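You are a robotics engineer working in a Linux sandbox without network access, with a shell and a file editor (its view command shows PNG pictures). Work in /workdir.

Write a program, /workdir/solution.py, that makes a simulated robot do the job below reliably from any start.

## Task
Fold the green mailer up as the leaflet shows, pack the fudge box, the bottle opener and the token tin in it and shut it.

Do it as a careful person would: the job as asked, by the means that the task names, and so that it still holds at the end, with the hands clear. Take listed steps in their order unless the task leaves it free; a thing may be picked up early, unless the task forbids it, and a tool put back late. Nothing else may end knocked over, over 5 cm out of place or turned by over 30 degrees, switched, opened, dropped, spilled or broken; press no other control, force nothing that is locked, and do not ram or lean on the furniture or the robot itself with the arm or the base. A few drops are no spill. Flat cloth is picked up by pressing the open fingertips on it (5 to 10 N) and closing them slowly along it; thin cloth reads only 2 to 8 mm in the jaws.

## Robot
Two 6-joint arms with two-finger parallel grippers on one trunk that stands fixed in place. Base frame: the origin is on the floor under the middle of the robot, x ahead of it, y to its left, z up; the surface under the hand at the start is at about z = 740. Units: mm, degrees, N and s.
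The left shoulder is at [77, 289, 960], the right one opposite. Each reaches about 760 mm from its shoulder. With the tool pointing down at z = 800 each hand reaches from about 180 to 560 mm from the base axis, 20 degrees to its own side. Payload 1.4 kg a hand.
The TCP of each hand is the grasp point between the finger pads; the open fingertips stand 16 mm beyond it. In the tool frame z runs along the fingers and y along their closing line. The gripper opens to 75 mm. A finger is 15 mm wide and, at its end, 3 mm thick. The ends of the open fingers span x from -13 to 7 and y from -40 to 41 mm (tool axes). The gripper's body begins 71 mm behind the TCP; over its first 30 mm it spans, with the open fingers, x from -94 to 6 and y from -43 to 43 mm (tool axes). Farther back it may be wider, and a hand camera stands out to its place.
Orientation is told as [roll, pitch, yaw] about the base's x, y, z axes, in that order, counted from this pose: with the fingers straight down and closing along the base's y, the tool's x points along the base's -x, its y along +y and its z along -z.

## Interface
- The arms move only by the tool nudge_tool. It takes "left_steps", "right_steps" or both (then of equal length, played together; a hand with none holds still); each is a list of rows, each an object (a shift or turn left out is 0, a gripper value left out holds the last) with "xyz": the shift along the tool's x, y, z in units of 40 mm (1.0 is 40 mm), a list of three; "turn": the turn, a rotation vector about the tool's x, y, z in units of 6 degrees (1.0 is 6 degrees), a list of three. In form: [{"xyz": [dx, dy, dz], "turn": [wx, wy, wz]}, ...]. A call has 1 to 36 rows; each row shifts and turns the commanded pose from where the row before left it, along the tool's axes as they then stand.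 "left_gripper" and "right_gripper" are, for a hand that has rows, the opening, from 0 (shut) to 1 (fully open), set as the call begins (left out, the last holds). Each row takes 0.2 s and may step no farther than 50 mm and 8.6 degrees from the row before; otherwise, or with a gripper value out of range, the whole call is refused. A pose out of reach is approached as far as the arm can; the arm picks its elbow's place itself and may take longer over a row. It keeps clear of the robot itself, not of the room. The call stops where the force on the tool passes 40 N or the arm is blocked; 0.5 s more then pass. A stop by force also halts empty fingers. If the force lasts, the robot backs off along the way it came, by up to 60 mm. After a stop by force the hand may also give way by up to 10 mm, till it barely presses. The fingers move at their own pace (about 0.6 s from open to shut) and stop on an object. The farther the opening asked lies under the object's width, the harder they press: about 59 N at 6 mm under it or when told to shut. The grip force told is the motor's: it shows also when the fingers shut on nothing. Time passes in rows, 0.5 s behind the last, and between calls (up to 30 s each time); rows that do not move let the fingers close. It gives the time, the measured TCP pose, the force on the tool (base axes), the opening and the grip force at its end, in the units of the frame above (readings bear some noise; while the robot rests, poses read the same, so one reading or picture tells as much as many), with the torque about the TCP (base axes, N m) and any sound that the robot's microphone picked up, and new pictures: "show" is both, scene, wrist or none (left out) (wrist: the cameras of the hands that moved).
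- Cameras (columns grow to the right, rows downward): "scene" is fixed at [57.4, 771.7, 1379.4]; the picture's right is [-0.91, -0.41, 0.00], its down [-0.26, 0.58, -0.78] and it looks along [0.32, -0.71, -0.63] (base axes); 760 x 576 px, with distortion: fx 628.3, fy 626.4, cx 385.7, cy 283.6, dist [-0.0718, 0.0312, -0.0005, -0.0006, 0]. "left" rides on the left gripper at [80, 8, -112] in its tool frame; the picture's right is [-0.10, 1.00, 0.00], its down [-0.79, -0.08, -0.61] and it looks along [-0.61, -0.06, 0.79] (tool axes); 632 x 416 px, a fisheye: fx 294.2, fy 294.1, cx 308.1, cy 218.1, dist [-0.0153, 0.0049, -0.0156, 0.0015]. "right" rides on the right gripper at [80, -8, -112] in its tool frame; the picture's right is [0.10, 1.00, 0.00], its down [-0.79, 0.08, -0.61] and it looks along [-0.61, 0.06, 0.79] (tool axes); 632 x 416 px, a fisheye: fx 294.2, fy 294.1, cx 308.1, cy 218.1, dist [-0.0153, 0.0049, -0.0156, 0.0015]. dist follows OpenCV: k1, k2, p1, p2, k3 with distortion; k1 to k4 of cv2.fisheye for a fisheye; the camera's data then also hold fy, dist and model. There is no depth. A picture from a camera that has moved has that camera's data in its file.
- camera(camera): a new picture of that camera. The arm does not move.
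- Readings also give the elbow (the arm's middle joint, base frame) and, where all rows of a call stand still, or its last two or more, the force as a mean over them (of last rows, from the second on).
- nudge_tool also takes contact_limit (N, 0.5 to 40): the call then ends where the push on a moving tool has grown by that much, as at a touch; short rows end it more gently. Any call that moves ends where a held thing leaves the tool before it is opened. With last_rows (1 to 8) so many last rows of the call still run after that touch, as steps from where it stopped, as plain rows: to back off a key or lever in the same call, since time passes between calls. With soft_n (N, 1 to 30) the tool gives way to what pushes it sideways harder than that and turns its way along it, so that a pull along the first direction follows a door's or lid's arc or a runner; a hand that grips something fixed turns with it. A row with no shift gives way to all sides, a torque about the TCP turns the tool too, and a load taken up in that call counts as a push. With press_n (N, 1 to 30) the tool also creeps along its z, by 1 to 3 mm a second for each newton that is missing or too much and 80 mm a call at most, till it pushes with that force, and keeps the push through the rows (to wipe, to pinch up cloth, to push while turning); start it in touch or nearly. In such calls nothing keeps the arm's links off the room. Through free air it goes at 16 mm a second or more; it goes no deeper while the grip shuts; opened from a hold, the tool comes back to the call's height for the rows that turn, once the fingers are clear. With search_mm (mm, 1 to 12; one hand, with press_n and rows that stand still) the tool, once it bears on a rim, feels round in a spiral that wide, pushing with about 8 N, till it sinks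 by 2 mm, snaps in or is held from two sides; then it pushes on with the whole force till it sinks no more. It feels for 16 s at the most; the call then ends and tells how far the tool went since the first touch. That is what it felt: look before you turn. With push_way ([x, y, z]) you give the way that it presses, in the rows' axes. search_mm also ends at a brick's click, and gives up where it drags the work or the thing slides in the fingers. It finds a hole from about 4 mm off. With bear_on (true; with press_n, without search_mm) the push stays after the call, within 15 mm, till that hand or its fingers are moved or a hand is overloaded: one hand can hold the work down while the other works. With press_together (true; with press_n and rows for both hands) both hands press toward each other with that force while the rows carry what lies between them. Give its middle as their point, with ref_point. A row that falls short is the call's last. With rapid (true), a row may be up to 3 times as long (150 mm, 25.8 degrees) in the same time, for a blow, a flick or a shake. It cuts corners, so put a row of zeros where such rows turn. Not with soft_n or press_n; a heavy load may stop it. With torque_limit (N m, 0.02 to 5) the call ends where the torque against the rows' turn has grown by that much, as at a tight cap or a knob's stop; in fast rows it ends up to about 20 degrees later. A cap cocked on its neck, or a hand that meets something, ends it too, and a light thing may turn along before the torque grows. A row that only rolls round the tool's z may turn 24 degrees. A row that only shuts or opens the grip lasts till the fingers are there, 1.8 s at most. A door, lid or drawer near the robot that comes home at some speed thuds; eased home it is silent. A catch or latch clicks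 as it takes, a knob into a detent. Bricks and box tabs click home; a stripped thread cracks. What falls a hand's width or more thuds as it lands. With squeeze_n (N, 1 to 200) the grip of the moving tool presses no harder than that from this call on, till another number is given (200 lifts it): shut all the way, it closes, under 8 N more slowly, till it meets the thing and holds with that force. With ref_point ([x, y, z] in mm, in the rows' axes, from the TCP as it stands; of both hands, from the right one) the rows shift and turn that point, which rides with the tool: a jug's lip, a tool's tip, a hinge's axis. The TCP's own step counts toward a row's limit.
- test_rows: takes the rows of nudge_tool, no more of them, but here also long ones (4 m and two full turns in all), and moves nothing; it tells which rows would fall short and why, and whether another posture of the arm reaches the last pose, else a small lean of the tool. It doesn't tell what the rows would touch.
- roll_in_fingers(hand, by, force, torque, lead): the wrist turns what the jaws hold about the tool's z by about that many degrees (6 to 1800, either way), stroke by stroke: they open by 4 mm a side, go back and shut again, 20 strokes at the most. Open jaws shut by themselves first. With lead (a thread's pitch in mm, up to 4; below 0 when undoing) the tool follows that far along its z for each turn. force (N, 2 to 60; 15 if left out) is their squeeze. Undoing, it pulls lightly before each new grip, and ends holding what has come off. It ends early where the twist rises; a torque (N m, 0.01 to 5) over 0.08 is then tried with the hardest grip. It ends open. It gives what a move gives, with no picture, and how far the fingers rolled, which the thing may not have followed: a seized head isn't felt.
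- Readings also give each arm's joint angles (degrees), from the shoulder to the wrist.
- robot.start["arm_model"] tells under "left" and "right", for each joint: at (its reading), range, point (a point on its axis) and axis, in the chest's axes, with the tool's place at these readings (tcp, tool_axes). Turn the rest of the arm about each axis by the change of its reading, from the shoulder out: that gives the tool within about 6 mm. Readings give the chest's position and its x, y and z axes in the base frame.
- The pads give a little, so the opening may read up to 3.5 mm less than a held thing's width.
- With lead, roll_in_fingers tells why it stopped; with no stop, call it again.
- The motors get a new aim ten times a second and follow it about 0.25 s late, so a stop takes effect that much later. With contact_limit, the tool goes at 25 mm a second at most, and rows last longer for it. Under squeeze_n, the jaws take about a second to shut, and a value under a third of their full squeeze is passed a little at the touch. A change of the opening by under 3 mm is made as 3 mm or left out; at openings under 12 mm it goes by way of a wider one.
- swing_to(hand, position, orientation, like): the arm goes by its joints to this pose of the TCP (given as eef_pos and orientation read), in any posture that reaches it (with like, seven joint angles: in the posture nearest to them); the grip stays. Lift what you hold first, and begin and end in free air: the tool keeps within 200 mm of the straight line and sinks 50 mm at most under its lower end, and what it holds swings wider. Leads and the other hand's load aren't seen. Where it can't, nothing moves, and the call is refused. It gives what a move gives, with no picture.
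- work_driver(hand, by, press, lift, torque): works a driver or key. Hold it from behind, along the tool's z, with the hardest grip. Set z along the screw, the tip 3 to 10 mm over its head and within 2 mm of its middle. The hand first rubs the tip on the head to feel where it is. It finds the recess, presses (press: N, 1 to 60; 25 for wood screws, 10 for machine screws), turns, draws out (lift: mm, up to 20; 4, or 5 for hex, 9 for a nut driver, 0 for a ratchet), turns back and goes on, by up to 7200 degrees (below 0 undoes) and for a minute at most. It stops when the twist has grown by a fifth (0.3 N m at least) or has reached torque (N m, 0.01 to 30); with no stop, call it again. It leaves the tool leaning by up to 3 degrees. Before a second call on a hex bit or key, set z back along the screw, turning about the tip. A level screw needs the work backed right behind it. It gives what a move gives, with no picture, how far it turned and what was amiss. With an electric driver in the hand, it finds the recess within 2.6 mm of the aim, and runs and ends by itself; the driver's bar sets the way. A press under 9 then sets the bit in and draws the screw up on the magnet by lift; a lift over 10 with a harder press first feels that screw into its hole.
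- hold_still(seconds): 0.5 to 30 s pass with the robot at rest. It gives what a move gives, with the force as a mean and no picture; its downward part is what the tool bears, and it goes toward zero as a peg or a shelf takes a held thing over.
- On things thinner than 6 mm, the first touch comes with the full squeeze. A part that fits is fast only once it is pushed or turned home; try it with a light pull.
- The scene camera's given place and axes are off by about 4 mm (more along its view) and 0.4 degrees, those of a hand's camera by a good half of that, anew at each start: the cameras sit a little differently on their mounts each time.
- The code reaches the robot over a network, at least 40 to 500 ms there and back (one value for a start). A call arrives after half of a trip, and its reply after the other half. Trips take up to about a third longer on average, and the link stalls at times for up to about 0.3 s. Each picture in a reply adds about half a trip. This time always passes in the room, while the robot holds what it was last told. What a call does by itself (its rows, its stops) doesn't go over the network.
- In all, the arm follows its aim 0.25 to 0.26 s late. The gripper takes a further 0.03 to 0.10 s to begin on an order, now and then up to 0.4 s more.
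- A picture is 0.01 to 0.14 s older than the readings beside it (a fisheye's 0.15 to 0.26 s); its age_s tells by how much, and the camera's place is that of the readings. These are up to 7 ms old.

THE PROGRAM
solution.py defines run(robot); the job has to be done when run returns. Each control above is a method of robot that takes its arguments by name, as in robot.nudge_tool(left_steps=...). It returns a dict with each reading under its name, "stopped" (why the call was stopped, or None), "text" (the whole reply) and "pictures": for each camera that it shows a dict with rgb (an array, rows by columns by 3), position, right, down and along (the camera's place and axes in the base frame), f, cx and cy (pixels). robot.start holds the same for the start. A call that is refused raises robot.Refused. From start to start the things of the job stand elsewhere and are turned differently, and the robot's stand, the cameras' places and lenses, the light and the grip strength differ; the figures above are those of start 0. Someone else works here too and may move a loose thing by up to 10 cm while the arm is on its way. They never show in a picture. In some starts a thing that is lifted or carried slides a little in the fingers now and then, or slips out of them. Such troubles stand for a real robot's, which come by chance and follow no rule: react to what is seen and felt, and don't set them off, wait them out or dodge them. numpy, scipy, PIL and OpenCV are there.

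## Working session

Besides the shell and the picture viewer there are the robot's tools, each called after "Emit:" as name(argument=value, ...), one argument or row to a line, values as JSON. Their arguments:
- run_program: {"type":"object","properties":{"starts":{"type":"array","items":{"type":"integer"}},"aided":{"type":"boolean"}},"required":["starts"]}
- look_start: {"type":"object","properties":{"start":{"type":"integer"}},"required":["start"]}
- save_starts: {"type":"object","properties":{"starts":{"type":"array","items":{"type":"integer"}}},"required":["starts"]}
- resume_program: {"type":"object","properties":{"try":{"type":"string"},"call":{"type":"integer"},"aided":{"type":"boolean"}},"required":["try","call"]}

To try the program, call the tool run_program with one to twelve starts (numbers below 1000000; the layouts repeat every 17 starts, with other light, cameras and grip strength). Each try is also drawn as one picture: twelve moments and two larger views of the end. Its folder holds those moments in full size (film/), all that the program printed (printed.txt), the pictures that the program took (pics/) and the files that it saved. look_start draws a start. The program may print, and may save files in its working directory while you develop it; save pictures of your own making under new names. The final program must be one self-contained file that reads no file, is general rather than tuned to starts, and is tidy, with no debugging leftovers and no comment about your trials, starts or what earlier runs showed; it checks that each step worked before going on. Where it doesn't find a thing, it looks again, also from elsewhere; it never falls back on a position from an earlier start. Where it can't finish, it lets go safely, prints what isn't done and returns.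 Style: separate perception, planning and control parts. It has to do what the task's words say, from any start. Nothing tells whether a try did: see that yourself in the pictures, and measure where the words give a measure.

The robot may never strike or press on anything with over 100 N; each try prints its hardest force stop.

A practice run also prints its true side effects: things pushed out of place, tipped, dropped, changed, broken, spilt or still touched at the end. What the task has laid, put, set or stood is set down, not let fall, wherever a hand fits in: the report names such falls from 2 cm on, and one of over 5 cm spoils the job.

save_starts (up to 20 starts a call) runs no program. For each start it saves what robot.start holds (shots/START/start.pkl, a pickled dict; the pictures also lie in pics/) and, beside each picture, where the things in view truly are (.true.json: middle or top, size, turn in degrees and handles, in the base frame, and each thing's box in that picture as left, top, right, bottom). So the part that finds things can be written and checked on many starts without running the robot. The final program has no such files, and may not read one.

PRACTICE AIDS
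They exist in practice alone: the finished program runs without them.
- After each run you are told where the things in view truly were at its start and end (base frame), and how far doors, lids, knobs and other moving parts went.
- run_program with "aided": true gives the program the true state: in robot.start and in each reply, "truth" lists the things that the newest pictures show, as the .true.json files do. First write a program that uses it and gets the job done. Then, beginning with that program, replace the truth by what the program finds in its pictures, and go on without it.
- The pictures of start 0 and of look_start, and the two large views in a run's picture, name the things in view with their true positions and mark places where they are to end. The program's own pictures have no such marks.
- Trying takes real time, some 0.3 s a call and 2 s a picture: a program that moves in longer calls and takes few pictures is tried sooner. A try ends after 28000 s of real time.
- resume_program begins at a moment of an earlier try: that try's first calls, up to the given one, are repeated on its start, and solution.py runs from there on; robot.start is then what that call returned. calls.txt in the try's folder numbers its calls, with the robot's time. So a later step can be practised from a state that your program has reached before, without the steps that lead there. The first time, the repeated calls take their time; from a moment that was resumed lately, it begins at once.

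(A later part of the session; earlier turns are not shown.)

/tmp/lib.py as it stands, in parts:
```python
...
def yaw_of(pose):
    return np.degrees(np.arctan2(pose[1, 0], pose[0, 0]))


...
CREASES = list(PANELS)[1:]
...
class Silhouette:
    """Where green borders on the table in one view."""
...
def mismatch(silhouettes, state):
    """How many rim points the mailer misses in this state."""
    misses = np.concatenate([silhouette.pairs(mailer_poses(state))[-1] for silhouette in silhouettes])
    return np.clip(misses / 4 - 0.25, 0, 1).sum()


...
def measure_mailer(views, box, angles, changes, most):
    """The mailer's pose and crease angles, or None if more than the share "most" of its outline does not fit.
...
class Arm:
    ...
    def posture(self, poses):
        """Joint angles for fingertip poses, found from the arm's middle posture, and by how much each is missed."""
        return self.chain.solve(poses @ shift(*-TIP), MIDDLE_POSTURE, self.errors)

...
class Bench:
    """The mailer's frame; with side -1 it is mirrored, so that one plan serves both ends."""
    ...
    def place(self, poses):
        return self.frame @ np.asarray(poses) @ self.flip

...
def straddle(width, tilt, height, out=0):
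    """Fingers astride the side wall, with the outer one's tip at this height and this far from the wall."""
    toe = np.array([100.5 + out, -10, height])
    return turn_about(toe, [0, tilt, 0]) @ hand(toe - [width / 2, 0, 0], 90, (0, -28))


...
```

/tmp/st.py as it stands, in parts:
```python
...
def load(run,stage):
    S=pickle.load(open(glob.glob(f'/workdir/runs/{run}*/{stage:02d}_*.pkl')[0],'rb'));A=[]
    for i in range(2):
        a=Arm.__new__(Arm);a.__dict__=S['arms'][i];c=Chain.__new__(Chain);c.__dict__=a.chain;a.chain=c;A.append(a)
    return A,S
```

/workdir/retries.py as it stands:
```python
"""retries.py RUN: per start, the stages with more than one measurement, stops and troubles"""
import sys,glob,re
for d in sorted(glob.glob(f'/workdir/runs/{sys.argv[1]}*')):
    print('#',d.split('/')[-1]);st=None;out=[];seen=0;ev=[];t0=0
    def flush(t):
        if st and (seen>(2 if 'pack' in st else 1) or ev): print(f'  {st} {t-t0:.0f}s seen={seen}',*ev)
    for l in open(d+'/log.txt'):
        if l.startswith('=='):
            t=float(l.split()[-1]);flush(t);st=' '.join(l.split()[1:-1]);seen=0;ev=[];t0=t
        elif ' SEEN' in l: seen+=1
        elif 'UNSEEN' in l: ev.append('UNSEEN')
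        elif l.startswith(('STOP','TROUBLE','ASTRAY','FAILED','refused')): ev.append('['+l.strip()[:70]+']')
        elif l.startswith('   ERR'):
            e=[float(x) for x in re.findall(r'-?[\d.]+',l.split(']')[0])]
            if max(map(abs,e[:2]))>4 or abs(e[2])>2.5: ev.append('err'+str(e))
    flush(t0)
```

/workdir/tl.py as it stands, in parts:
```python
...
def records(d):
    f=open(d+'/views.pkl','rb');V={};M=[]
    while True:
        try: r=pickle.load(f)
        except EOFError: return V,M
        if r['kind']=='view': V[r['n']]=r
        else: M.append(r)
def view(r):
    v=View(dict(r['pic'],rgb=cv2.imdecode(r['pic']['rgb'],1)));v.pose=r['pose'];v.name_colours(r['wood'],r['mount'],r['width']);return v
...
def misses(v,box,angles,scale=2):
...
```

```bash
cd /workdir; python3 retries.py 056; grep -n "log(\|note(\|note_item(\|self.seen\| as e\| as trouble" src/*.py | grep -v "^\S*\s*\(log\|note\|note_item\)(" | grep -v "np.log"; cat dry.py; python3 -m pyflakes --version; python3 -m pylint --version; cat src/a_geom.py src/b_kin.py src/d_mailer.py
```

```text
# 056_start111
  00 clear the space 83s seen=3
  01 turn the blank 93s seen=4
  06 turn the mailer 38s seen=2
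  17 tuck the lid in 76s seen=2 UNSEEN
  18 shut the lid 66s seen=3
# 056_start112
  00 clear the space 50s seen=2
  01 turn the blank 83s seen=4
  06 turn the mailer 35s seen=2
  11 pack the fudge box 69s seen=4
  12 pack the bottle opener 71s seen=3
  17 tuck the lid in 58s seen=2 err[0.9, 7.8, 0.9]
# 056_start113
  00 clear the space 84s seen=3
  01 turn the blank 96s seen=4
  06 turn the mailer 38s seen=2
  15 fold the wings 47s seen=1 UNSEEN
  17 tuck the lid in 60s seen=2 err[1.1, 7.9, -0.4]
# 056_start118
  01 turn the blank 65s seen=3
  06 turn the mailer 35s seen=2
  09 roll the right side 90s seen=1 [STOP None ["right hand out of reach, approached as far as the arm can:] [TROUBLE a hand fell short of its pose]
  11 pack the fudge box 67s seen=3
  12 pack the bottle opener 86s seen=4
  17 tuck the lid in 60s seen=2
  18 shut the lid 44s seen=2
src/c_cam.py:8:# colour, then log(red / green) and log(green / blue) beyond those of the table
src/e_see.py:216:    for crease in range(len(best) - 1, 2, -1):   # what the silhouettes do not show stays as expected
src/f_ctl.py:195:        except self.robot.Refused as e:
src/f_ctl.py:249:        self.seen = self.robot.camera(camera=arm.name)
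src/f_ctl.py:250:        view = View(self.seen["pictures"][arm.name])
src/g_job.py:581:            for arm, b in benches.items(): note("wing", arm, b)
src/g_job.py:595:        for arm, b in benches.items(): note("let go", arm, b)
src/g_job.py:750:            except Trouble as trouble:
src/g_job.py:767:    except (Trouble, robot.Refused) as trouble:
"""kinematic stand-in: checks syntax, reach and row limits of solution.py"""
import sys;sys.stderr=sys.stdout
import sys,os,pickle,runpy,numpy as np
D='/tmp/dry'+sys.argv[1];os.makedirs(D,exist_ok=True);os.chdir(D)
G=runpy.run_path('/workdir/solution.py');g=G['run'].__globals__
from scipy.spatial.transform import Rotation
p0=np.array([[-3,0,5,12],[-25,0,-35,25],[-43,25,-85,30],[-43,-25,-85,30],[-70,0,-85,28],[-43,0,-130,32],[85,8,-118,25],[30,0,-118,20],[-43,0,-166,35]],float)
RAD=np.r_[p0[:,3],35,30,35,36,45,45];NM=['tip','fing','bodyA','bodyB','bodyC','motor','cam','boom','j5','j5m','j5n','j4','fore1','fore2','fore3']
def sph(a,q):
    P,pts,ax=a.chain.links(q);c=g['apply'](P,p0[:,:3]*[1,1 if a.name=='left' else -1,1])
    j4,el=pts[3],pts[2];w=c[8];out=ax[4]*np.sign(ax[4]@(pts[4]-w))
    return np.vstack([c,w+65*out,j4+50*out,j4,j4+.2*(el-j4),j4+.45*(el-j4),j4+.7*(el-j4)])
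WARN=[]
sys.path.insert(0,'/workdir');from hull import hull,ball
def polydist(o,p):
    a=o[None];b=np.roll(o,-1,0)[None];p=p[:,None];t=np.clip(((p-a)*(b-a)).sum(-1)/((b-a)**2).sum(-1),0,1)
    d=np.linalg.norm(p-a-t[...,None]*(b-a),axis=-1).min(1)
    c=((a[...,1]>p[...,1])!=(b[...,1]>p[...,1]))&(p[...,0]<(b[...,0]-a[...,0])*(p[...,1]-a[...,1])/(b[...,1]-a[...,1]+1e-9)+a[...,0])
    return np.where(c.sum(1)%2,0,d)
import traceback
def where():
    F=[f for f in traceback.extract_stack() if 'solution' in f.filename][1:];c=lambda f:f.line.replace("self.","").replace("rig.","")
    F=[f for f in F if f.name not in("go_to","move","send","sweep","press","grip","travel","nudge_tool","settle","steer","drive","come_down","lift")]
    return F[-1].name+':'+c(F[-1])[:48]
class Robot:
    class Refused(Exception): pass
    def __init__(s,n):
        s.start=pickle.load(open(f'/workdir/shots/{n}/start.pkl','rb'));s.r=dict(s.start);s.n=0
        s.a={h:g['Arm'](h,s.start) for h in('left','right')}
    def sync(s,rig):
        for a in rig.arms: s.a[a.name].aim=a.aim;s.a[a.name].q=a.q
    def nudge_tool(s,**k):
        s.n+=1;T={};Q={'left':[],'right':[]}
        for h,a in s.a.items():
            rows=k.get(h+'_steps',[]);assert len(rows)<=36;T[h]=[] if rows else [sph(a,a.q)]
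            for row in rows:
                d=np.array(row.get('xyz',[0,0,0]))*40;w=np.array(row.get('turn',[0,0,0]))*6
                assert np.linalg.norm(d)<=50 and np.linalg.norm(w)<=8.6,(d,w)
                a.aim=a.aim@g['frame'](g['rot'](w),d);q=a.chain.solve(a.aim,a.q)[0];f=g['FRICTION_LAG'];a.q=np.clip(a.q,q-f,q+f);T[h].append(sph(a,a.q));Q[h].append(a.q)
            P=a.chain.read_pose(a.q);s.r[h+'_eef_pos']=P[:3,3];s.r[h+'_orientation']=Rotation.from_matrix(P[:3,:3]@g['DOWN']).as_euler('xyz',degrees=True)
            s.r[h+'_joint angles']=np.insert(a.q,2,0)
            if h+'_gripper' in k:
                s.r[h+'_gripper_width']=75*k[h+'_gripper'];f=sys._getframe()
                while f and f.f_code.co_name!='take_up': f=f.f_back
                if f and k[h+'_gripper']==0: s.r[h+'_gripper_width']=f.f_locals['item'].grip_width
                if 'grip_card' in [x.name for x in traceback.extract_stack()]: s.r[h+'_gripper_width']=2.5
                if 'lock_tabs' in [x.name for x in traceback.extract_stack()] and k[h+'_gripper']==0: s.r[h+'_gripper_width']=9
                s.r['heard']='click'
        d=np.linalg.norm(np.array(T['left'])[:,:,None]-np.array(T['right'])[:,None],axis=-1)-RAD[:,None]-RAD
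        if d.min()<22: i=np.unravel_index(d.argmin(),d.shape);WARN.append(f"{where()}: {d.min():.0f} {NM[i[1]]}-{NM[i[2]]}")
        for h in T:
            c=np.array(T[h])[...,:3];d=np.linalg.norm(np.maximum(0,np.maximum(c-[163,440,855],[-200,-440,815]-c)),axis=-1)-RAD
            if d.min()<22: WARN.append(f"{where()}: stand {d.min():.0f} {h} {NM[d.min(0).argmin()]}")
            J=g.get('JOB')
            if J and J.table and Q[h]:
                c=np.array(T[h])[...,:3];d=(LAY['table']['far']-c[...,0])*.87+(c[...,2]-740)*.5-RAD;d[np.abs(c[...,1]-50)>300]=99
                if d.min()<15: WARN.append(f"{where()}: leaflet {d.min():.0f} {h} {NM[d.min(0).argmin()]}")
            if J and J.angles['back']>5 and Q[h]:
                a=s.a[h];H=hull(s.r[h+'_gripper_width'],1 if h=='left' else -1);PP=g['panel_poses'](J.angles)
                err=J.rig.left.errors if h=='left' else J.rig.right.errors
                qs=np.array(Q[h]);qs=np.vstack([qs,(qs[1:]+qs[:-1])/2]);TP=a.chain.true_pose(qs,err);best={}
                C={k:np.einsum('nij,pj->npi',TP[:,:3,:3],v)+TP[:,None,:3,3] for k,v in H.items()}
                off=TP[:,:3,3]-a.chain.read_pose(qs)[:,:3,3];S=np.array([sph(a,q) for q in qs])+off[:,None]
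                for i in range(9,14): C[NM[i]]=S[:,i,None]+ball((0,0,0),RAD[i])
                for n in J.__dict__.get('avoid',('lid','tuck',('wing',1),('wing',-1))):
                    for kk,c in C.items():
                        if kk=='tip': continue
                        L=g['apply'](np.linalg.inv(J.box@PP[n]),c.reshape(-1,3));L=L[np.abs(L[:,2])<15]
                        if len(L):
                            d=np.hypot(L[:,2]-1.3,polydist(np.array(g['PANELS'][n][3]),L[:,:2])).min()
                            if d<10 and d<best.get(n,(99,))[0]: best[n]=(d,kk)
                if best: WARN.append(f"{where()}: {h} "+' '.join(f'{n}:{k}={d:.0f}' for n,(d,k) in best.items()))
                z=min((c[...,2].min()-740,k) for k,c in C.items() if k!='tip')
                if z[0]<4: WARN.append(f"{where()}: {h} table {z[1]}={z[0]:.0f}")
        s.r['t']+=.7+.2*max(len(k.get(h+'_steps',[])) for h in s.a);return dict(s.r)
    def camera(s,camera):
        import cv2
        a=s.a[camera];pic=dict(s.start['pictures'][camera]);v=g['View'](pic);v.pose=a.chain.true_pose(a.q,g['ERROR_MEAN'])@a.mount;J=g['JOB'];ap=g['apply']
        im=np.empty(v.rgb.shape,np.uint8);im[:]=(120,103,90)
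        def poly(P,o,z,c):
            p=g['outline_points'](o,8);cv2.fillPoly(im,[np.int32(v.project(ap(P,np.c_[p,np.full(len(p),z)]))[0]*8)],c,cv2.LINE_8,3)
        t=LAY['table'];poly(g['flat_pose'](0,0,0),[(t['near'],t['right']),(t['far'],t['right']),(t['far'],t['left']),(t['near'],t['left'])],0,(150,100,55))
        M=J.box if J.table else g['flat_pose'](*LAY['green mailer'])
        for k,P in g['panel_poses'](J.angles).items(): poly(M@P,g['PANELS'][k][3],2.6,(50,68,42))
        for it in J.items:
            P=g['flat_pose'](*LAY[it.name]) if it.pose is None else it.pose
            for part in it.parts:
                for z in np.linspace(part.bottom,part.top,5): poly(P,part.outlines[0],z,{3:(190,152,99),4:(100,52,26),5:(90,30,22),6:(120,103,90)}[part.colours[0]])
        pic['rgb']=im;s.r['t']+=.5;return dict(s.r,pictures={camera:pic})
    def swing_to(s,hand,position,orientation):
        s.a[hand].aim=g['frame'](Rotation.from_euler('xyz',orientation,degrees=True).as_matrix()@g['DOWN'],position);return s.nudge_tool(**{hand+'_steps':[{}]})
    def hold_still(s,seconds): s.r['t']+=seconds;return dict(s.r)
    def test_rows(s,**k): return dict(s.r,text='ok')
r=Robot(int(sys.argv[1]) if len(sys.argv)>1 else 16)
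LAY=pickle.load(open('/workdir/layouts.pkl','rb'))[int(sys.argv[1])]
g['DRY']=True;g['STIFFNESS']*=1000
g['run'](r);print('dry ok',r.n,'calls',round(r.r['t']),'s')
W={}
for w in dict.fromkeys(WARN): k,v=w.split(': ',1) if w.count(': ')==1 else w.rsplit(': ',1);W.setdefault(k,[]).append(v)
for k,v in W.items(): 'turn_square:move({arm: blend' in k or print(k,'=>',' | '.join(v)[:130])
from collections import namedtuple
from contextlib import suppress
from functools import partial

import numpy as np
import cv2
from scipy import ndimage, spatial
from scipy.spatial.transform import Rotation

# ======================================================================
# Geometry: poses are 4 x 4 matrices, lengths in mm, angles in degrees
# ======================================================================

DOWN = np.diag([-1.0, 1.0, -1.0])
UP = np.array([0.0, 0, 1])
TABLE_Z = 740.0


def rot(vector):
    """Rotation matrices from rotation vectors."""
    v = np.radians(np.asarray(vector, float))
    return Rotation.from_rotvec(v.reshape(-1, 3)).as_matrix().reshape(v.shape[:-1] + (3, 3))


def unrot(matrix):
    """Rotation vectors from rotation matrices."""
    m = np.asarray(matrix)[..., :3, :3]
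    return np.degrees(Rotation.from_matrix(m.reshape(-1, 3, 3)).as_rotvec()).reshape(m.shape[:-2] + (3,))


def frame(rotation=np.eye(3), origin=(0, 0, 0)):
    rotation, origin = np.asarray(rotation, float), np.asarray(origin, float)
    pose = np.zeros(np.broadcast_shapes(rotation.shape[:-2], origin.shape[:-1]) + (4, 4))
    pose[..., :3, :3], pose[..., :3, 3], pose[..., 3, 3] = rotation, origin, 1
    return pose


def shift(x, y, z):
    return frame(origin=(x, y, z))


def turn_about(point, vector):
    r = rot(vector)
    return frame(r, point - r @ np.asarray(point, float))


def flat_pose(x, y, yaw, z=TABLE_Z):
    """A level frame; as a rule it lies on the table."""
    return frame(rot(np.multiply.outer(yaw, UP)), np.stack(np.broadcast_arrays(x, y, z), -1))


def yaw_of(pose):
    return np.degrees(np.arctan2(pose[1, 0], pose[0, 0]))


def laid_flat(pose):
    return flat_pose(pose[0, 3], pose[1, 3], yaw_of(pose))


def wrap(angle, period=360):
    return (angle + period / 2) % period - period / 2


def apply(pose, points):
    return np.asarray(points, float) @ pose[:3, :3].T + pose[:3, 3]


def unit(v):
    v = np.asarray(v, float)
    return v / (np.linalg.norm(v, axis=-1, keepdims=True) + 1e-12)


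def gap(a, b):
    """Shift and turn that lead from pose b to pose a."""
    turn = unrot(a[..., :3, :3] @ np.swapaxes(b[..., :3, :3], -1, -2))
    return np.concatenate([a[..., :3, 3] - b[..., :3, 3], turn], -1)


def nudged(pose, step):
    return frame(rot(step[..., 3:]) @ pose[..., :3, :3], pose[..., :3, 3] + step[..., :3])


def blend(a, b, share):
    return nudged(a, np.multiply.outer(share, gap(b, a)))


def outline_points(corners, step):
    """Points along a closed outline."""
    corners = np.asarray(corners, float)
    return np.vstack([np.linspace(a, b, int(np.linalg.norm(b - a) / step) + 1, endpoint=False)
                      for a, b in zip(corners, np.roll(corners, -1, 0))])


def improve(misfit, guess, expected, spread, tolerance):
    """One robust Gauss-Newton step; misfit takes a batch of guesses."""
    misses = misfit(np.vstack([guess, guess + 1e-3 * np.diag(spread)]))
    slopes = (misses[1:] - misses[0]) / 1e-3
    weighted = slopes / (1 + (misses[0] / tolerance) ** 2)
    pull = weighted @ misses[0] + (guess - expected) / spread
    return guess - spread * np.linalg.solve(weighted @ slopes.T + np.eye(len(guess)), pull)


inv = np.linalg.inv


# ======================================================================
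# Arm kinematics, and the model of how the true hand differs from its reading
# ======================================================================

JOINTS = [0, 1, 3, 4, 5, 6]
STIFFNESS = np.radians([80, 80, 80, 40, 10, 10])           # N m per degree
FRICTION_LAG = np.array([0.3, 1.25, 0.9, 0.7, 0.7, 0.55])  # degrees
BACKLASH = 0.14
MIDDLE_POSTURE = np.array([0.0, 40, 90, 50, 90, 0])
# joint zeros (6), base shift and turn (6), tool shift and turn (6), sag of joints 2 to 5 (4)
ERROR_SPREAD = np.array([1, 1, 1, 4, 1, 1, 15, 15, 8, 1, 1.5, 1, 2, 2, 2, .3, .3, .3, .05, .08, .3, .5])
ERROR_MEAN = np.concatenate([np.zeros(18), [0.03, 0.03, 0.5, 0.8]])


class Chain:
    """Forward and inverse kinematics of one arm; all methods take batches."""

    def __init__(self, model, chest):
        self.at = np.array(model["at"])[JOINTS]
        self.limits = np.array(model["range"])[JOINTS]
        self.points = np.array(model["point"])[JOINTS] + chest
        self.axes = unit(np.array(model["axis"])[JOINTS])
        axes = Rotation.from_matrix(np.array(model["tool_axes"]).T).as_matrix()
        self.tool = frame(axes, np.array(model["tcp"]) + chest)

    def links(self, q):
        """The tool's pose, and a point and the axis of each joint."""
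        turns = rot((q - self.at)[..., None] * self.axes)
        moves = frame(turns, self.points - (turns @ self.points[..., None])[..., 0])
        pose, points, axes = frame(origin=np.zeros(q.shape[:-1] + (3,))), [], []
        for i in range(6):
            points.append(pose[..., :3, :3] @ self.points[i] + pose[..., :3, 3])
            axes.append(pose[..., :3, :3] @ self.axes[i])
            pose = pose @ moves[..., i, :, :]
        return pose @ self.tool, np.stack(points, -2), np.stack(axes, -2)

    def read_pose(self, q):
        return self.links(q)[0]

    def jacobian(self, q, tool_point=(0, 0, 0)):
        """Shift (mm) and turn (degrees) per degree of each joint."""
        pose, points, axes = self.links(q)
        at = pose[..., :3, :3] @ np.asarray(tool_point, float) + pose[..., :3, 3]
        return np.swapaxes(np.concatenate([np.radians(np.cross(axes, at[..., None, :] - points)), axes], -1), -1, -2)

    def weight_torque(self, q):
        pose, points, axes = self.links(q)
        hand = pose[..., :3, :3] @ np.array([-43.0, 0, -110]) + pose[..., :3, 3]
        masses = [(points[..., 1:3, :].mean(-2), 1.3, 1), (points[..., 2:4, :].mean(-2), 1.0, 2),
                  (points[..., 4, :], 0.4, 3), (hand, 1.0, 5)]
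        return sum((np.cross(c[..., None, :] - points, [0, 0, -9.81e-3 * kg]) * axes).sum(-1) * (np.arange(6) <= last)
                   for c, kg, last in masses)

    def true_pose(self, q, errors):
        sag = self.weight_torque(q) * np.insert(errors[..., 18:22], [0, 4], 0, -1)
        base = frame(origin=errors[..., 6:9]) @ turn_about(self.points[0], errors[..., 9:12])
        return base @ self.read_pose(q + errors[..., :6] + sag) @ frame(rot(errors[..., 15:18]), errors[..., 12:15])

    def solve(self, poses, q, errors=None):
        """Joint angles for the poses (true ones, given errors), and by how much each is missed; the place counts most."""
        q = np.broadcast_to(q, poses.shape[:-2] + (6,)).copy()
        scale = np.repeat([1, 0.6], 3)
        low, high = self.limits[:, 0] + 2, self.limits[:, 1] - 2
        for _ in range(40):
            miss = gap(poses, self.read_pose(q) if errors is None else self.true_pose(q, errors)) * scale
            if np.abs(miss).max() < 0.01:
                break
            j = self.jacobian(q) * scale[:, None]
            pull = miss[..., None, :] @ j
            j = j * ~((q[..., None, :] <= low) & (pull < 0) | (q[..., None, :] >= high) & (pull > 0))
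            jt = np.swapaxes(j, -1, -2)
            step = np.linalg.solve(jt @ j + 0.002 * np.eye(6), jt @ miss[..., None])[..., 0]
            step /= np.maximum(1, np.abs(step).max(-1, keepdims=True) / 25)
            q = np.clip(q + step, low, high)
        return q, np.linalg.norm(miss, axis=-1)


# ======================================================================
# The mailer: panels as cut from the flat blank. x runs along the long walls, y toward the lid.
# ======================================================================

BOARD = 2.6
LEFT, RIGHT = -1, 1


def mirrored(half):
    return half + [(-x, y) for x, y in half[::-1]]


def blank_panels():
    """name: (parent, a point of the crease, the flat direction away from the crease, outline)."""
    notch = [(10, -121.8), (7, -114.8), (0.1, -111.8)]
    panels = {
        "base": (None, None, None, mirrored([(98.4, -59), (98.4, 59)])),
        "front": ("base", (0, -59), (0, -1), mirrored(notch[::-1] + [(95, -121.8), (95, -59)])),
        "back": ("base", (0, 59), (0, 1), mirrored([(95, 59), (95, 122)])),
        "lid": ("back", (0, 122), (0, 1), mirrored([(87, 122), (87, 236.7)])),
        "tuck": ("lid", (0, 236.7), (0, 1), mirrored([(82.5, 236.7), (82.2, 274.6), (77, 286.9), (65.1, 294.4)])),
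    }
    ear = [(95, 62), (145, 62), (149.5, 66), (149.5, 104.1), (124.4, 118), (95, 119.9)]
    wing = [(87, 124.7), (99.9, 127.3), (112.5, 135.5), (126.3, 150.2), (140.8, 172.9), (140.8, 211.8), (87, 230.8)]
    for s in (LEFT, RIGHT):
        for name, parent, crease, outline in (
                ("front ear", "front", 95, [(x, -y) for x, y in ear]),
                ("back ear", "back", 95, ear),
                ("outer", "base", 98.4, [(98.4, -60.5), (161.3, -60.5), (161.3, 60.5), (98.4, 60.5)]),
                ("top", ("outer", s), 161.3, [(161.3, -56.6), (168.1, -56.3), (168.1, 56.3), (161.3, 56.6)]),
                ("inner", ("top", s), 168.1, [(168.1, -56.3), (228.7, -53.4), (228.7, 53.4), (168.1, 56.3)]),
                ("wing", "lid", 87, wing)):
            panels[name, s] = (parent, (s * crease, 0), (s, 0), [(s * x, y) for x, y in outline])
    return panels


PANELS = blank_panels()


def panel_poses(angles):
    """Where each panel's flat coordinates lie in the base panel's frame, at these crease angles."""
    poses = {}
    for name, (parent, crease, away, _) in PANELS.items():
        if parent is None:
            poses[name] = np.eye(4)
        else:
            axis = np.array([away[1], -away[0], 0.0])
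            poses[name] = poses[parent] @ turn_about(np.array([*crease, BOARD / 2]), np.multiply.outer(angles.get(name, 0), axis))
    return poses


def on_panel(name, angles, point):
    """Where a point of a panel, given in flat coordinates, lies at these crease angles."""
    return apply(panel_poses(angles)[name], point)


def on_blank(points):
    """Which flat points lie on the card."""
    shapes = [np.array(p[3], np.float32) for p in PANELS.values()]
    return np.array([any(cv2.pointPolygonTest(s, (float(x), float(y)), False) >= 0 for s in shapes) for x, y in points])


def blank_rim(step=4.0):
    """Points along the flat blank's outer rim, with their outward normals."""
    points, normals = [], []
    for *_, outline in PANELS.values():
        corners = np.array(outline, float)
        sense = np.sign(cv2.contourArea(corners.astype(np.float32), True))
        for a, b in zip(corners, np.roll(corners, -1, 0)):
            length = np.linalg.norm(b - a)
            if length > 11:
                along = np.linspace(3, length - 3, max(2, int(length / step)))
                points += list(a + np.outer(along, (b - a) / length))
                normals += [sense * np.array([b[1] - a[1], a[0] - b[0]]) / length] * len(along)
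    points, normals = np.array(points), np.array(normals)
    tab = (np.abs(points[:, 0]) > 225) & (np.abs(np.abs(points[:, 1]) - 31) < 13)
    keep = ~on_blank(points + 5 * normals) & ~tab
    return (np.column_stack([points[keep], np.full(keep.sum(), BOARD)]),
            np.column_stack([normals[keep], np.zeros(keep.sum())]))
RIM, RIM_NORMALS = blank_rim()
python3.13: No module named pyflakes
python3.13: No module named pylint
```

```bash
cd /workdir; ./sg 056_start111 17 99 "M,lid,tuck" | grep -v steer | cut -c1-190; ./sg 056_start118 18 99 "M,lid,tuck" | grep -v steer | cut -c1-190;  ./sg 056_start118 09 10 "M,R outer,R top,R inner" | cut -c1-190; grep "^STOP\|TXT" runs/056_start118/log.txt | cut -c1-400
```

```text
== 17 tuck the lid in 1001.8
1015.3 at start [7.6 -106.1 84.7] lag [1.5 0.4 -1] w 0 F [6 10] Lw=88.5 M=[427 -5 741 -90 0] Rw=88.5 lid=68 tuck=29.4
1028.5 held M=[432 -1 741 -92 0] lid=47.7 tuck=95.2
1030.7 released [8.7 -107.6 127.5] lag [0.4 -2.4 -2.5] w 0 F [6 3] M=[432 -1 742 -92 0] lid=49.2 tuck=54.5
1034.1 SEEN [433.9 4.9] -91.3 lid:48 tuck:66
   ERR [2 0.2 -0.3] {'tuck': [66 54] 'Li': [90 85] 'Rt': [90 94] 'Ri': [90 86] 'Rw': [95 88]}
1039.9 at face [-4.6 -46.2 148] lag [2.1 -0.1 -0.4] w 47.6 F [5 1] M=[431 -1 741 -92 0] lid=49.7 tuck=56.4
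1064.4 UNSEEN [433.9 4.9] -91.3 lid:48 tuck:66
   ERR [-1 -0.8 0.7] {'Li': [90 85] 'Rt': [90 94] 'Ri': [90 86] 'Rw': [95 89]}
1070.4 SEEN [436.7 6.2] -92 lid:85 tuck:85
   ERR [1.8 0.4 -0.1] {'Li': [90 85] 'Rt': [90 94] 'Ri': [90 86] 'Rw': [95 89]}
== 18 shut the lid 1078.1
1083.7 shutting [-4.2 -34.1 81.1] lag [4.2 2.1 3.9] w 0 F [2 6] 
1085.1 shutting [-8.3 -39.3 63.4] lag [8.3 7.3 8.6] w 0 F [5 5] lid=91.5
1086.3 shutting [-8.4 -39.4 62.2] lag [8.4 7.4 1.8] w 0 F [15 6] 
1092 held 
1099.5 SEEN [438.6 6.1] -92 lid:83 tuck:88
   ERR [2.6 0.3 -0.1] {'Li': [90 86] 'Rt': [90 94] 'Ri': [90 86] 'Rw': [95 89]}
1106.3 shutting [-4.9 -35 80.6] lag [4.9 3 4.4] w 0 F [2 4] M=[435 0 741 -93 0]
1107.7 shutting [-8.7 -39.1 63.5] lag [8.7 7.1 8.5] w 0 F [6 4] 
1108.8 shutting [-8.8 -39.6 62.1] lag [8.8 7.6 1.9] w 0 F [14 4] 
1114.6 held 
1122 SEEN [438.6 6.2] -92.1 lid:82
   ERR [2.6 0.4 -0.2] {'Li': [90 86] 'Rt': [90 93] 'Ri': [90 86] 'Rw': [95 89]}
1128.8 shutting [-4.3 -34.2 79.4] lag [4.3 2.2 5.6] w 0 F [1 2] lid=91.3 tuck=88.3
1130.2 shutting [-7.9 -38.3 63.5] lag [7.9 6.3 8.5] w 0 F [6 2] 
1131.4 shutting [-7.9 -38.6 62.1] lag [7.9 6.6 1.9] w 0 F [15 3] tuck=88.2
1137.2 held lid=91.5 tuck=88.1
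1144.5 SEEN [437.5 6] -91.9 lid:91
   ERR [1.6 0.2 -0] {'Li': [90 86] 'Rt': [90 93] 'Ri': [90 86] 'Rw': [95 89]}
== 99 end 1144.5
== 18 shut the lid 984.6
990.9 shutting [-1.3 -37.1 80.2] lag [1.3 5.1 4.8] w 0 F [3 2] 
992.2 shutting [-5.3 -43.3 62.8] lag [5.3 11.3 9.2] w 0 F [6 2] 
993.7 shutting [-5 -43 61.2] lag [5 11 2.8] w 0 F [14 2] tuck=88.1
999.5 held lid=91.5
1006.6 SEEN [433.1 2.4] -92.7 lid:82
   ERR [2.1 0.7 0] {'Lt': [90 94] 'Li': [90 86] 'Rw': [93 89]}
1012.9 shutting [-2.8 -35.9 79.5] lag [2.8 3.9 5.5] w 0 F [2 1] M=[437 0 741 -94 0]
1014.1 shutting [-6.7 -41.4 62.7] lag [6.7 9.4 9.3] w 0 F [7 2] 
1015.4 shutting [-6.2 -41.5 61.4] lag [6.2 9.5 2.6] w 0 F [14 2] 
1021.1 held 
1028.3 SEEN [432.3 2.3] -92.6 lid:91
   ERR [1.3 0.6 0.1] {'Lt': [90 93] 'Li': [90 86] 'Rw': [93 89]}
== 99 end 1028.3
== 09 roll the right side 473.8
481.4 pinned [39.4 -10.2 6.3] lag [4.6 -4.8 -2.3] w 0 F [6 24] M=[436 2 741 -91 0]
490.2 ear held [96.9 30.9 45.8] lag [-0.9 -1.9 -1.8] w 2.2 F [6 23] M=[437 2 741 -91 0]
492.8 ear down [90.9 22.6 37.5] lag [4.1 -0.6 -1] w 2.8 F [13 23] 
497.5 ear up [94.4 23.9 39.2] lag [-3.5 0.9 -0.1] w 2.8 F [10 23] 
499.8 ear free [88.8 -30 88.6] lag [3 -0.7 1] w 35.6 F [4 23] 
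511.3 tipped [47 -62.8 49.9] lag [-5.3 1.8 2.4] w 2.5 F [6 1] M=[434 5 754 -91 7]
513 under [215.5 -16.1 3.9] lag [0.5 1.1 5.1] w 0 F [6 5] 
515.6 down [35.2 -60.6 46] lag [-0.3 -0.4 -2] w 29.4 F [7 5] M=[438 3 743 -91 1] Ri=2.8 Ro=4.2 Rt=3.1
527.3 pinned [41.5 -16.6 2.5] lag [2.5 1.6 1.5] w 0 F [23 5] M=[439 6 741 -91 0] Ro=6.1 Rt=3.2
530.6 raised [124.2 -14.6 78.3] lag [0.8 -0.4 -3.3] w 0 F [25 4] Ri=3.4 Ro=67.9 Rt=4.6
534.1 rolling -2 [95.9 -19.6 64.4] lag [-3.1 9.6 6] w 46.2 F [24 6] M=[439 5 741 -91 0] Ri=9 Ro=90.4 Rt=41.4
537 rolling -1 [73.3 -6.2 64.2] lag [4.8 -3.8 -2.9] w 46.2 F [25 7] Ri=9.4 Rt=79.5
538.5 rolling 0.2 [74.2 -5.9 59.3] lag [3.3 -4.1 -2.4] w 46.5 F [26 7] Ri=10.3 Rt=88.7
540.1 rolling 0.3 [74.1 -4.7 48.9] lag [3 -5.3 -2.9] w 46.5 F [26 7] Ri=24.1 Rt=93.7
541.6 rolling 0.4 [71.9 -3.7 33.9] lag [5.1 -6.3 -0.9] w 46.5 F [26 6] Ri=35.6 Ro=90.3 Rt=97.5
543.1 near [81.7 -3.6 26.1] lag [4.8 -6.4 -6.9] w 26.4 F [26 9] Ri=60.7 Ro=90.4 Rt=98.5
545 shut [90.6 -1.8 26.4] lag [4.4 -8.2 -1.4] w 8.4 F [26 7] M=[440 6 741 -91 0] Ri=111.5 Ro=90 Rt=68.5
547 tilt [94.7 -2 27] lag [0.3 -8 -4.5] w 9.9 F [25 13] Ri=106 Ro=90.4 Rt=74.2
  TXT 548.7 heard: click click
548.7 dragged [95.7 -1.6 21.5] lag [-0.7 -8.4 -6.7] w 9.9 F [26 27] Ri=99.3 Rt=81.1
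TROUBLE a hand fell short of its pose
563.8 SEEN [435 9.5] -89.7 front:88 back:89 Ro:90 Rt:90
   ERR [1.2 0.7 0.1] {'Rt': [90 81] 'Ri': [90 98]}
== 10 roll the left side 563.8
  TXT 548.7 heard: click, click
STOP None ["right hand out of reach, approached as far as the arm can: row 1 (row 1: the arm can't take that pose from this posture; short by 0.0 mm and 3.0 degrees)"]
  TXT 612.0 heard: click, click
```

```bash
cd /workdir; cat > /tmp/a.py <<'E'
import sys;sys.path.insert(0,'/workdir');from tl import *
import lib
rows=[]
for run,k in (('056_start111',-2),('056_start118',-2)):
    V,M=records('/workdir/runs/'+run);m=M[k];vs=[view(V[n]) for n in m['views']]
    r=measure_mailer(vs,m['box'],m['angles'],m['changes'],0.33);print({k:round(v) for k,v in r[1].items()},r[0][:2,3],m['M'][:2,3])
    A={**r[1],'lid':91}
    rows.append(np.hstack([misses(v,r[0],r[1],3)[:520,:480] for v in vs]+[misses(v,r[0],A,3)[:520,:480] for v in vs]))
    sil=[Silhouette(v) for v in vs]
    for a in (r[1],A): print(mismatch(sil,np.array([*r[0][:2,3],yaw_of(r[0])]+[a[k] for k in CREASES])),[len(s.rim) for s in sil])
cv2.imwrite('/tmp/v.png',np.vstack(rows))
E
python3 /tmp/a.py; grep -n " 54[89]\.\| 55[01]\." runs/056_start118/calls.txt | cut -c1-600
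```

```text
{'front': 90, 'back': 92, 'lid': 82, 'tuck': 89, ('front ear', -1): 89, ('back ear', -1): 89, ('outer', -1): 90, ('top', -1): 95, ('inner', -1): 90, ('wing', -1): 87, ('front ear', 1): 89, ('back ear', 1): 89, ('outer', 1): 90, ('top', 1): 90, ('inner', 1): 90, ('wing', 1): 95} [438.6   6.2] [436.    5.8]
13.862269896619289 [256, 256]
21.807513205489556 [256, 256]
{'front': 99, 'back': 92, 'lid': 82, 'tuck': 89, ('front ear', -1): 89, ('back ear', -1): 89, ('outer', -1): 90, ('top', -1): 90, ('inner', -1): 90, ('wing', -1): 87, ('front ear', 1): 89, ('back ear', 1): 89, ('outer', 1): 90, ('top', 1): 90, ('inner', 1): 90, ('wing', 1): 93} [433.1   2.4] [431.    1.7]
20.044061448427087 [256, 265]
27.13639940745847 [256, 265]
311:311 548.7 s nudge_tool
312:312 550.2 s nudge_tool
313:313 551.7 s nudge_tool
```

View /tmp/v.png

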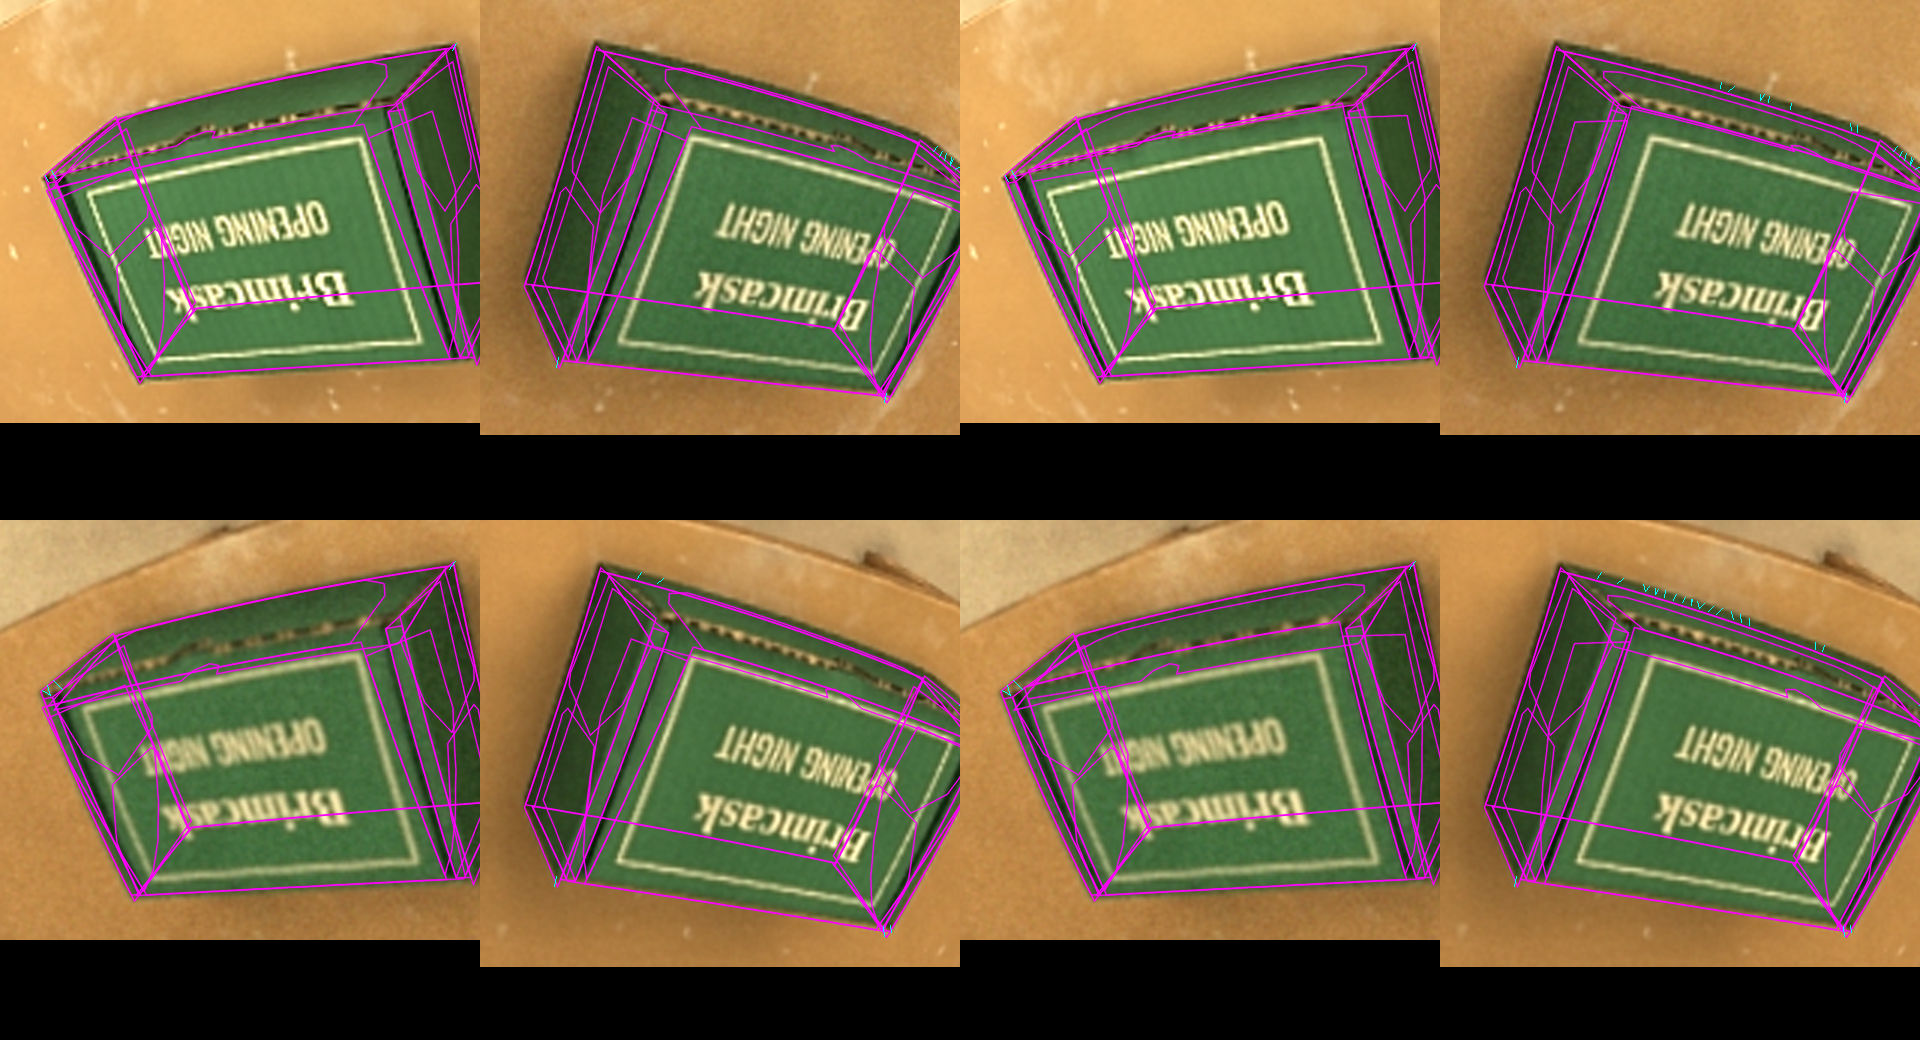

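```bash
cd /workdir; cat /tmp/st.py; sed -n 305,320p runs/056_start118/calls.txt; cat > /tmp/a.py <<'E'
import sys;sys.path.insert(0,'/workdir');sys.path.insert(0,'/tmp');from tl import *
from st import load
for run in ('056_start118','056_start111','056_start112','056_start113','055_start119'):
  (L,R),S=load(run,9)
  if run[-3:]=='118': print(R.chain.limits.T)
  for arm,side in ((R,1),(L,-1)):
    b=Bench(S['job']['box'],side)
    for a in ((47,48,53,8),(11,0,27),(11,-5,23)):
        q,m=arm.posture(b.place(straddle(*a)));print(run,arm.name,a,q,m.round(1))
E
python3 /tmp/a.py
```

```text
import sys,pickle,glob;sys.path.insert(0,'/workdir');sys.path.insert(0,'/tmp')
from lib import *
np.set_printoptions(precision=1,suppress=True,linewidth=170)
def load(run,stage):
    S=pickle.load(open(glob.glob(f'/workdir/runs/{run}*/{stage:02d}_*.pkl')[0],'rb'));A=[]
    for i in range(2):
        a=Arm.__new__(Arm);a.__dict__=S['arms'][i];c=Chain.__new__(Chain);c.__dict__=a.chain;a.chain=c;A.append(a)
    return A,S
305 538.5 s nudge_tool
306 540.1 s nudge_tool
307 541.6 s nudge_tool
308 543.1 s nudge_tool
309 545.0 s nudge_tool
310 547.0 s nudge_tool
311 548.7 s nudge_tool
312 550.2 s nudge_tool
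313 551.7 s nudge_tool
314 552.6 s swing_to
315 553.5 s swing_to
316 556.0 s nudge_tool
317 557.7 s nudge_tool
318 560.2 s nudge_tool
319 561.7 s nudge_tool
320 563.8 s nudge_tool
[[-148.  -88.    2.  -88.    2. -118.]
 [ 173.  118.  175.   88.  178.  118.]]
056_start118 right (47, 48, 53, 8) [ 13.3  28.4 132.2 -23.8  58.8  40.2] 0.0
056_start118 right (11, 0, 27) [ 32.6  34.4 109.8  14.9 105.2  30.3] 0.0
056_start118 right (11, -5, 23) [ 34.5  36.9 106.3  18.8 109.7  30.5] 0.0
056_start118 left (47, 48, 53, 8) [ 13.7  24.4 138.  -33.8  57.8  40.5] 0.0
056_start118 left (11, 0, 27) [ 34.6  29.3 116.5   4.7 104.8  31.2] 0.0
056_start118 left (11, -5, 23) [ 36.7  31.9 113.2   8.5 109.3  31.5] 0.0
056_start111 right (47, 48, 53, 8) [ 13.5  24.4 140.4 -29.6  59.4  40.5] 0.0
056_start111 right (11, 0, 27) [ 34.4  29.4 118.4  10.2 106.5  31.7] 0.0
056_start111 right (11, -5, 23) [ 36.5  32.  114.9  14.1 111.   32.1] 0.0
056_start111 left (47, 48, 53, 8) [ 13.4  23.4 140.7 -31.1  55.   39.4] 0.0
056_start111 left (11, 0, 27) [ 34.7  28.4 119.3   7.5 102.3  30.7] 0.0
056_start111 left (11, -5, 23) [ 36.7  31.  115.9  11.3 106.8  31. ] 0.0
056_start112 right (47, 48, 53, 8) [ 13.5  25.1 138.3 -29.4  57.   42.5] 0.0
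056_start112 right (11, 0, 27) [ 34.1  30.3 116.4   9.7 103.5  33.4] 0.0
056_start112 right (11, -5, 23) [ 36.1  32.9 113.   13.5 108.   33.7] 0.0
056_start112 left (47, 48, 53, 8) [ 12.5  23.6 140.2 -30.4  56.4  41.3] 0.0
056_start112 left (11, 0, 27) [ 33.8  28.8 118.7   7.9 103.8  33. ] 0.0
056_start112 left (11, -5, 23) [ 35.9  31.5 115.3  11.7 108.4  33.3] 0.0
056_start113 right (47, 48, 53, 8) [ 14.7  25.1 139.1 -29.6  59.6  42.5] 0.0
056_start113 right (11, 0, 27) [ 35.1  30.4 116.4  11.  105.9  33.3] 0.0
056_start113 right (11, -5, 23) [ 37.1  33.1 112.9  15.  110.3  33.7] 0.0
056_start113 left (47, 48, 53, 8) [ 13.6  24.2 139.7 -29.8  58.   37.5] 0.0
056_start113 left (11, 0, 27) [ 34.7  29.1 118.4   8.6 105.1  28.6] 0.0
056_start113 left (11, -5, 23) [ 36.7  31.7 115.   12.3 109.7  29. ] 0.0
055_start119 right (47, 48, 53, 8) [ 14.   22.1 141.2 -33.9  58.2  42.3] 0.0
055_start119 right (11, 0, 27) [ 35.5  27.6 119.5   4.6 105.4  34. ] 0.0
055_start119 right (11, -5, 23) [ 37.5  30.3 116.1   8.4 109.9  34.4] 0.0
055_start119 left (47, 48, 53, 8) [ 12.7  23.6 139.8 -30.8  57.   42.8] 0.0
055_start119 left (11, 0, 27) [ 33.5  29.4 117.7   8.1 104.   34.1] 0.0
055_start119 left (11, -5, 23) [ 35.5  32.  114.3  11.9 108.5  34.5] 0.0
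```

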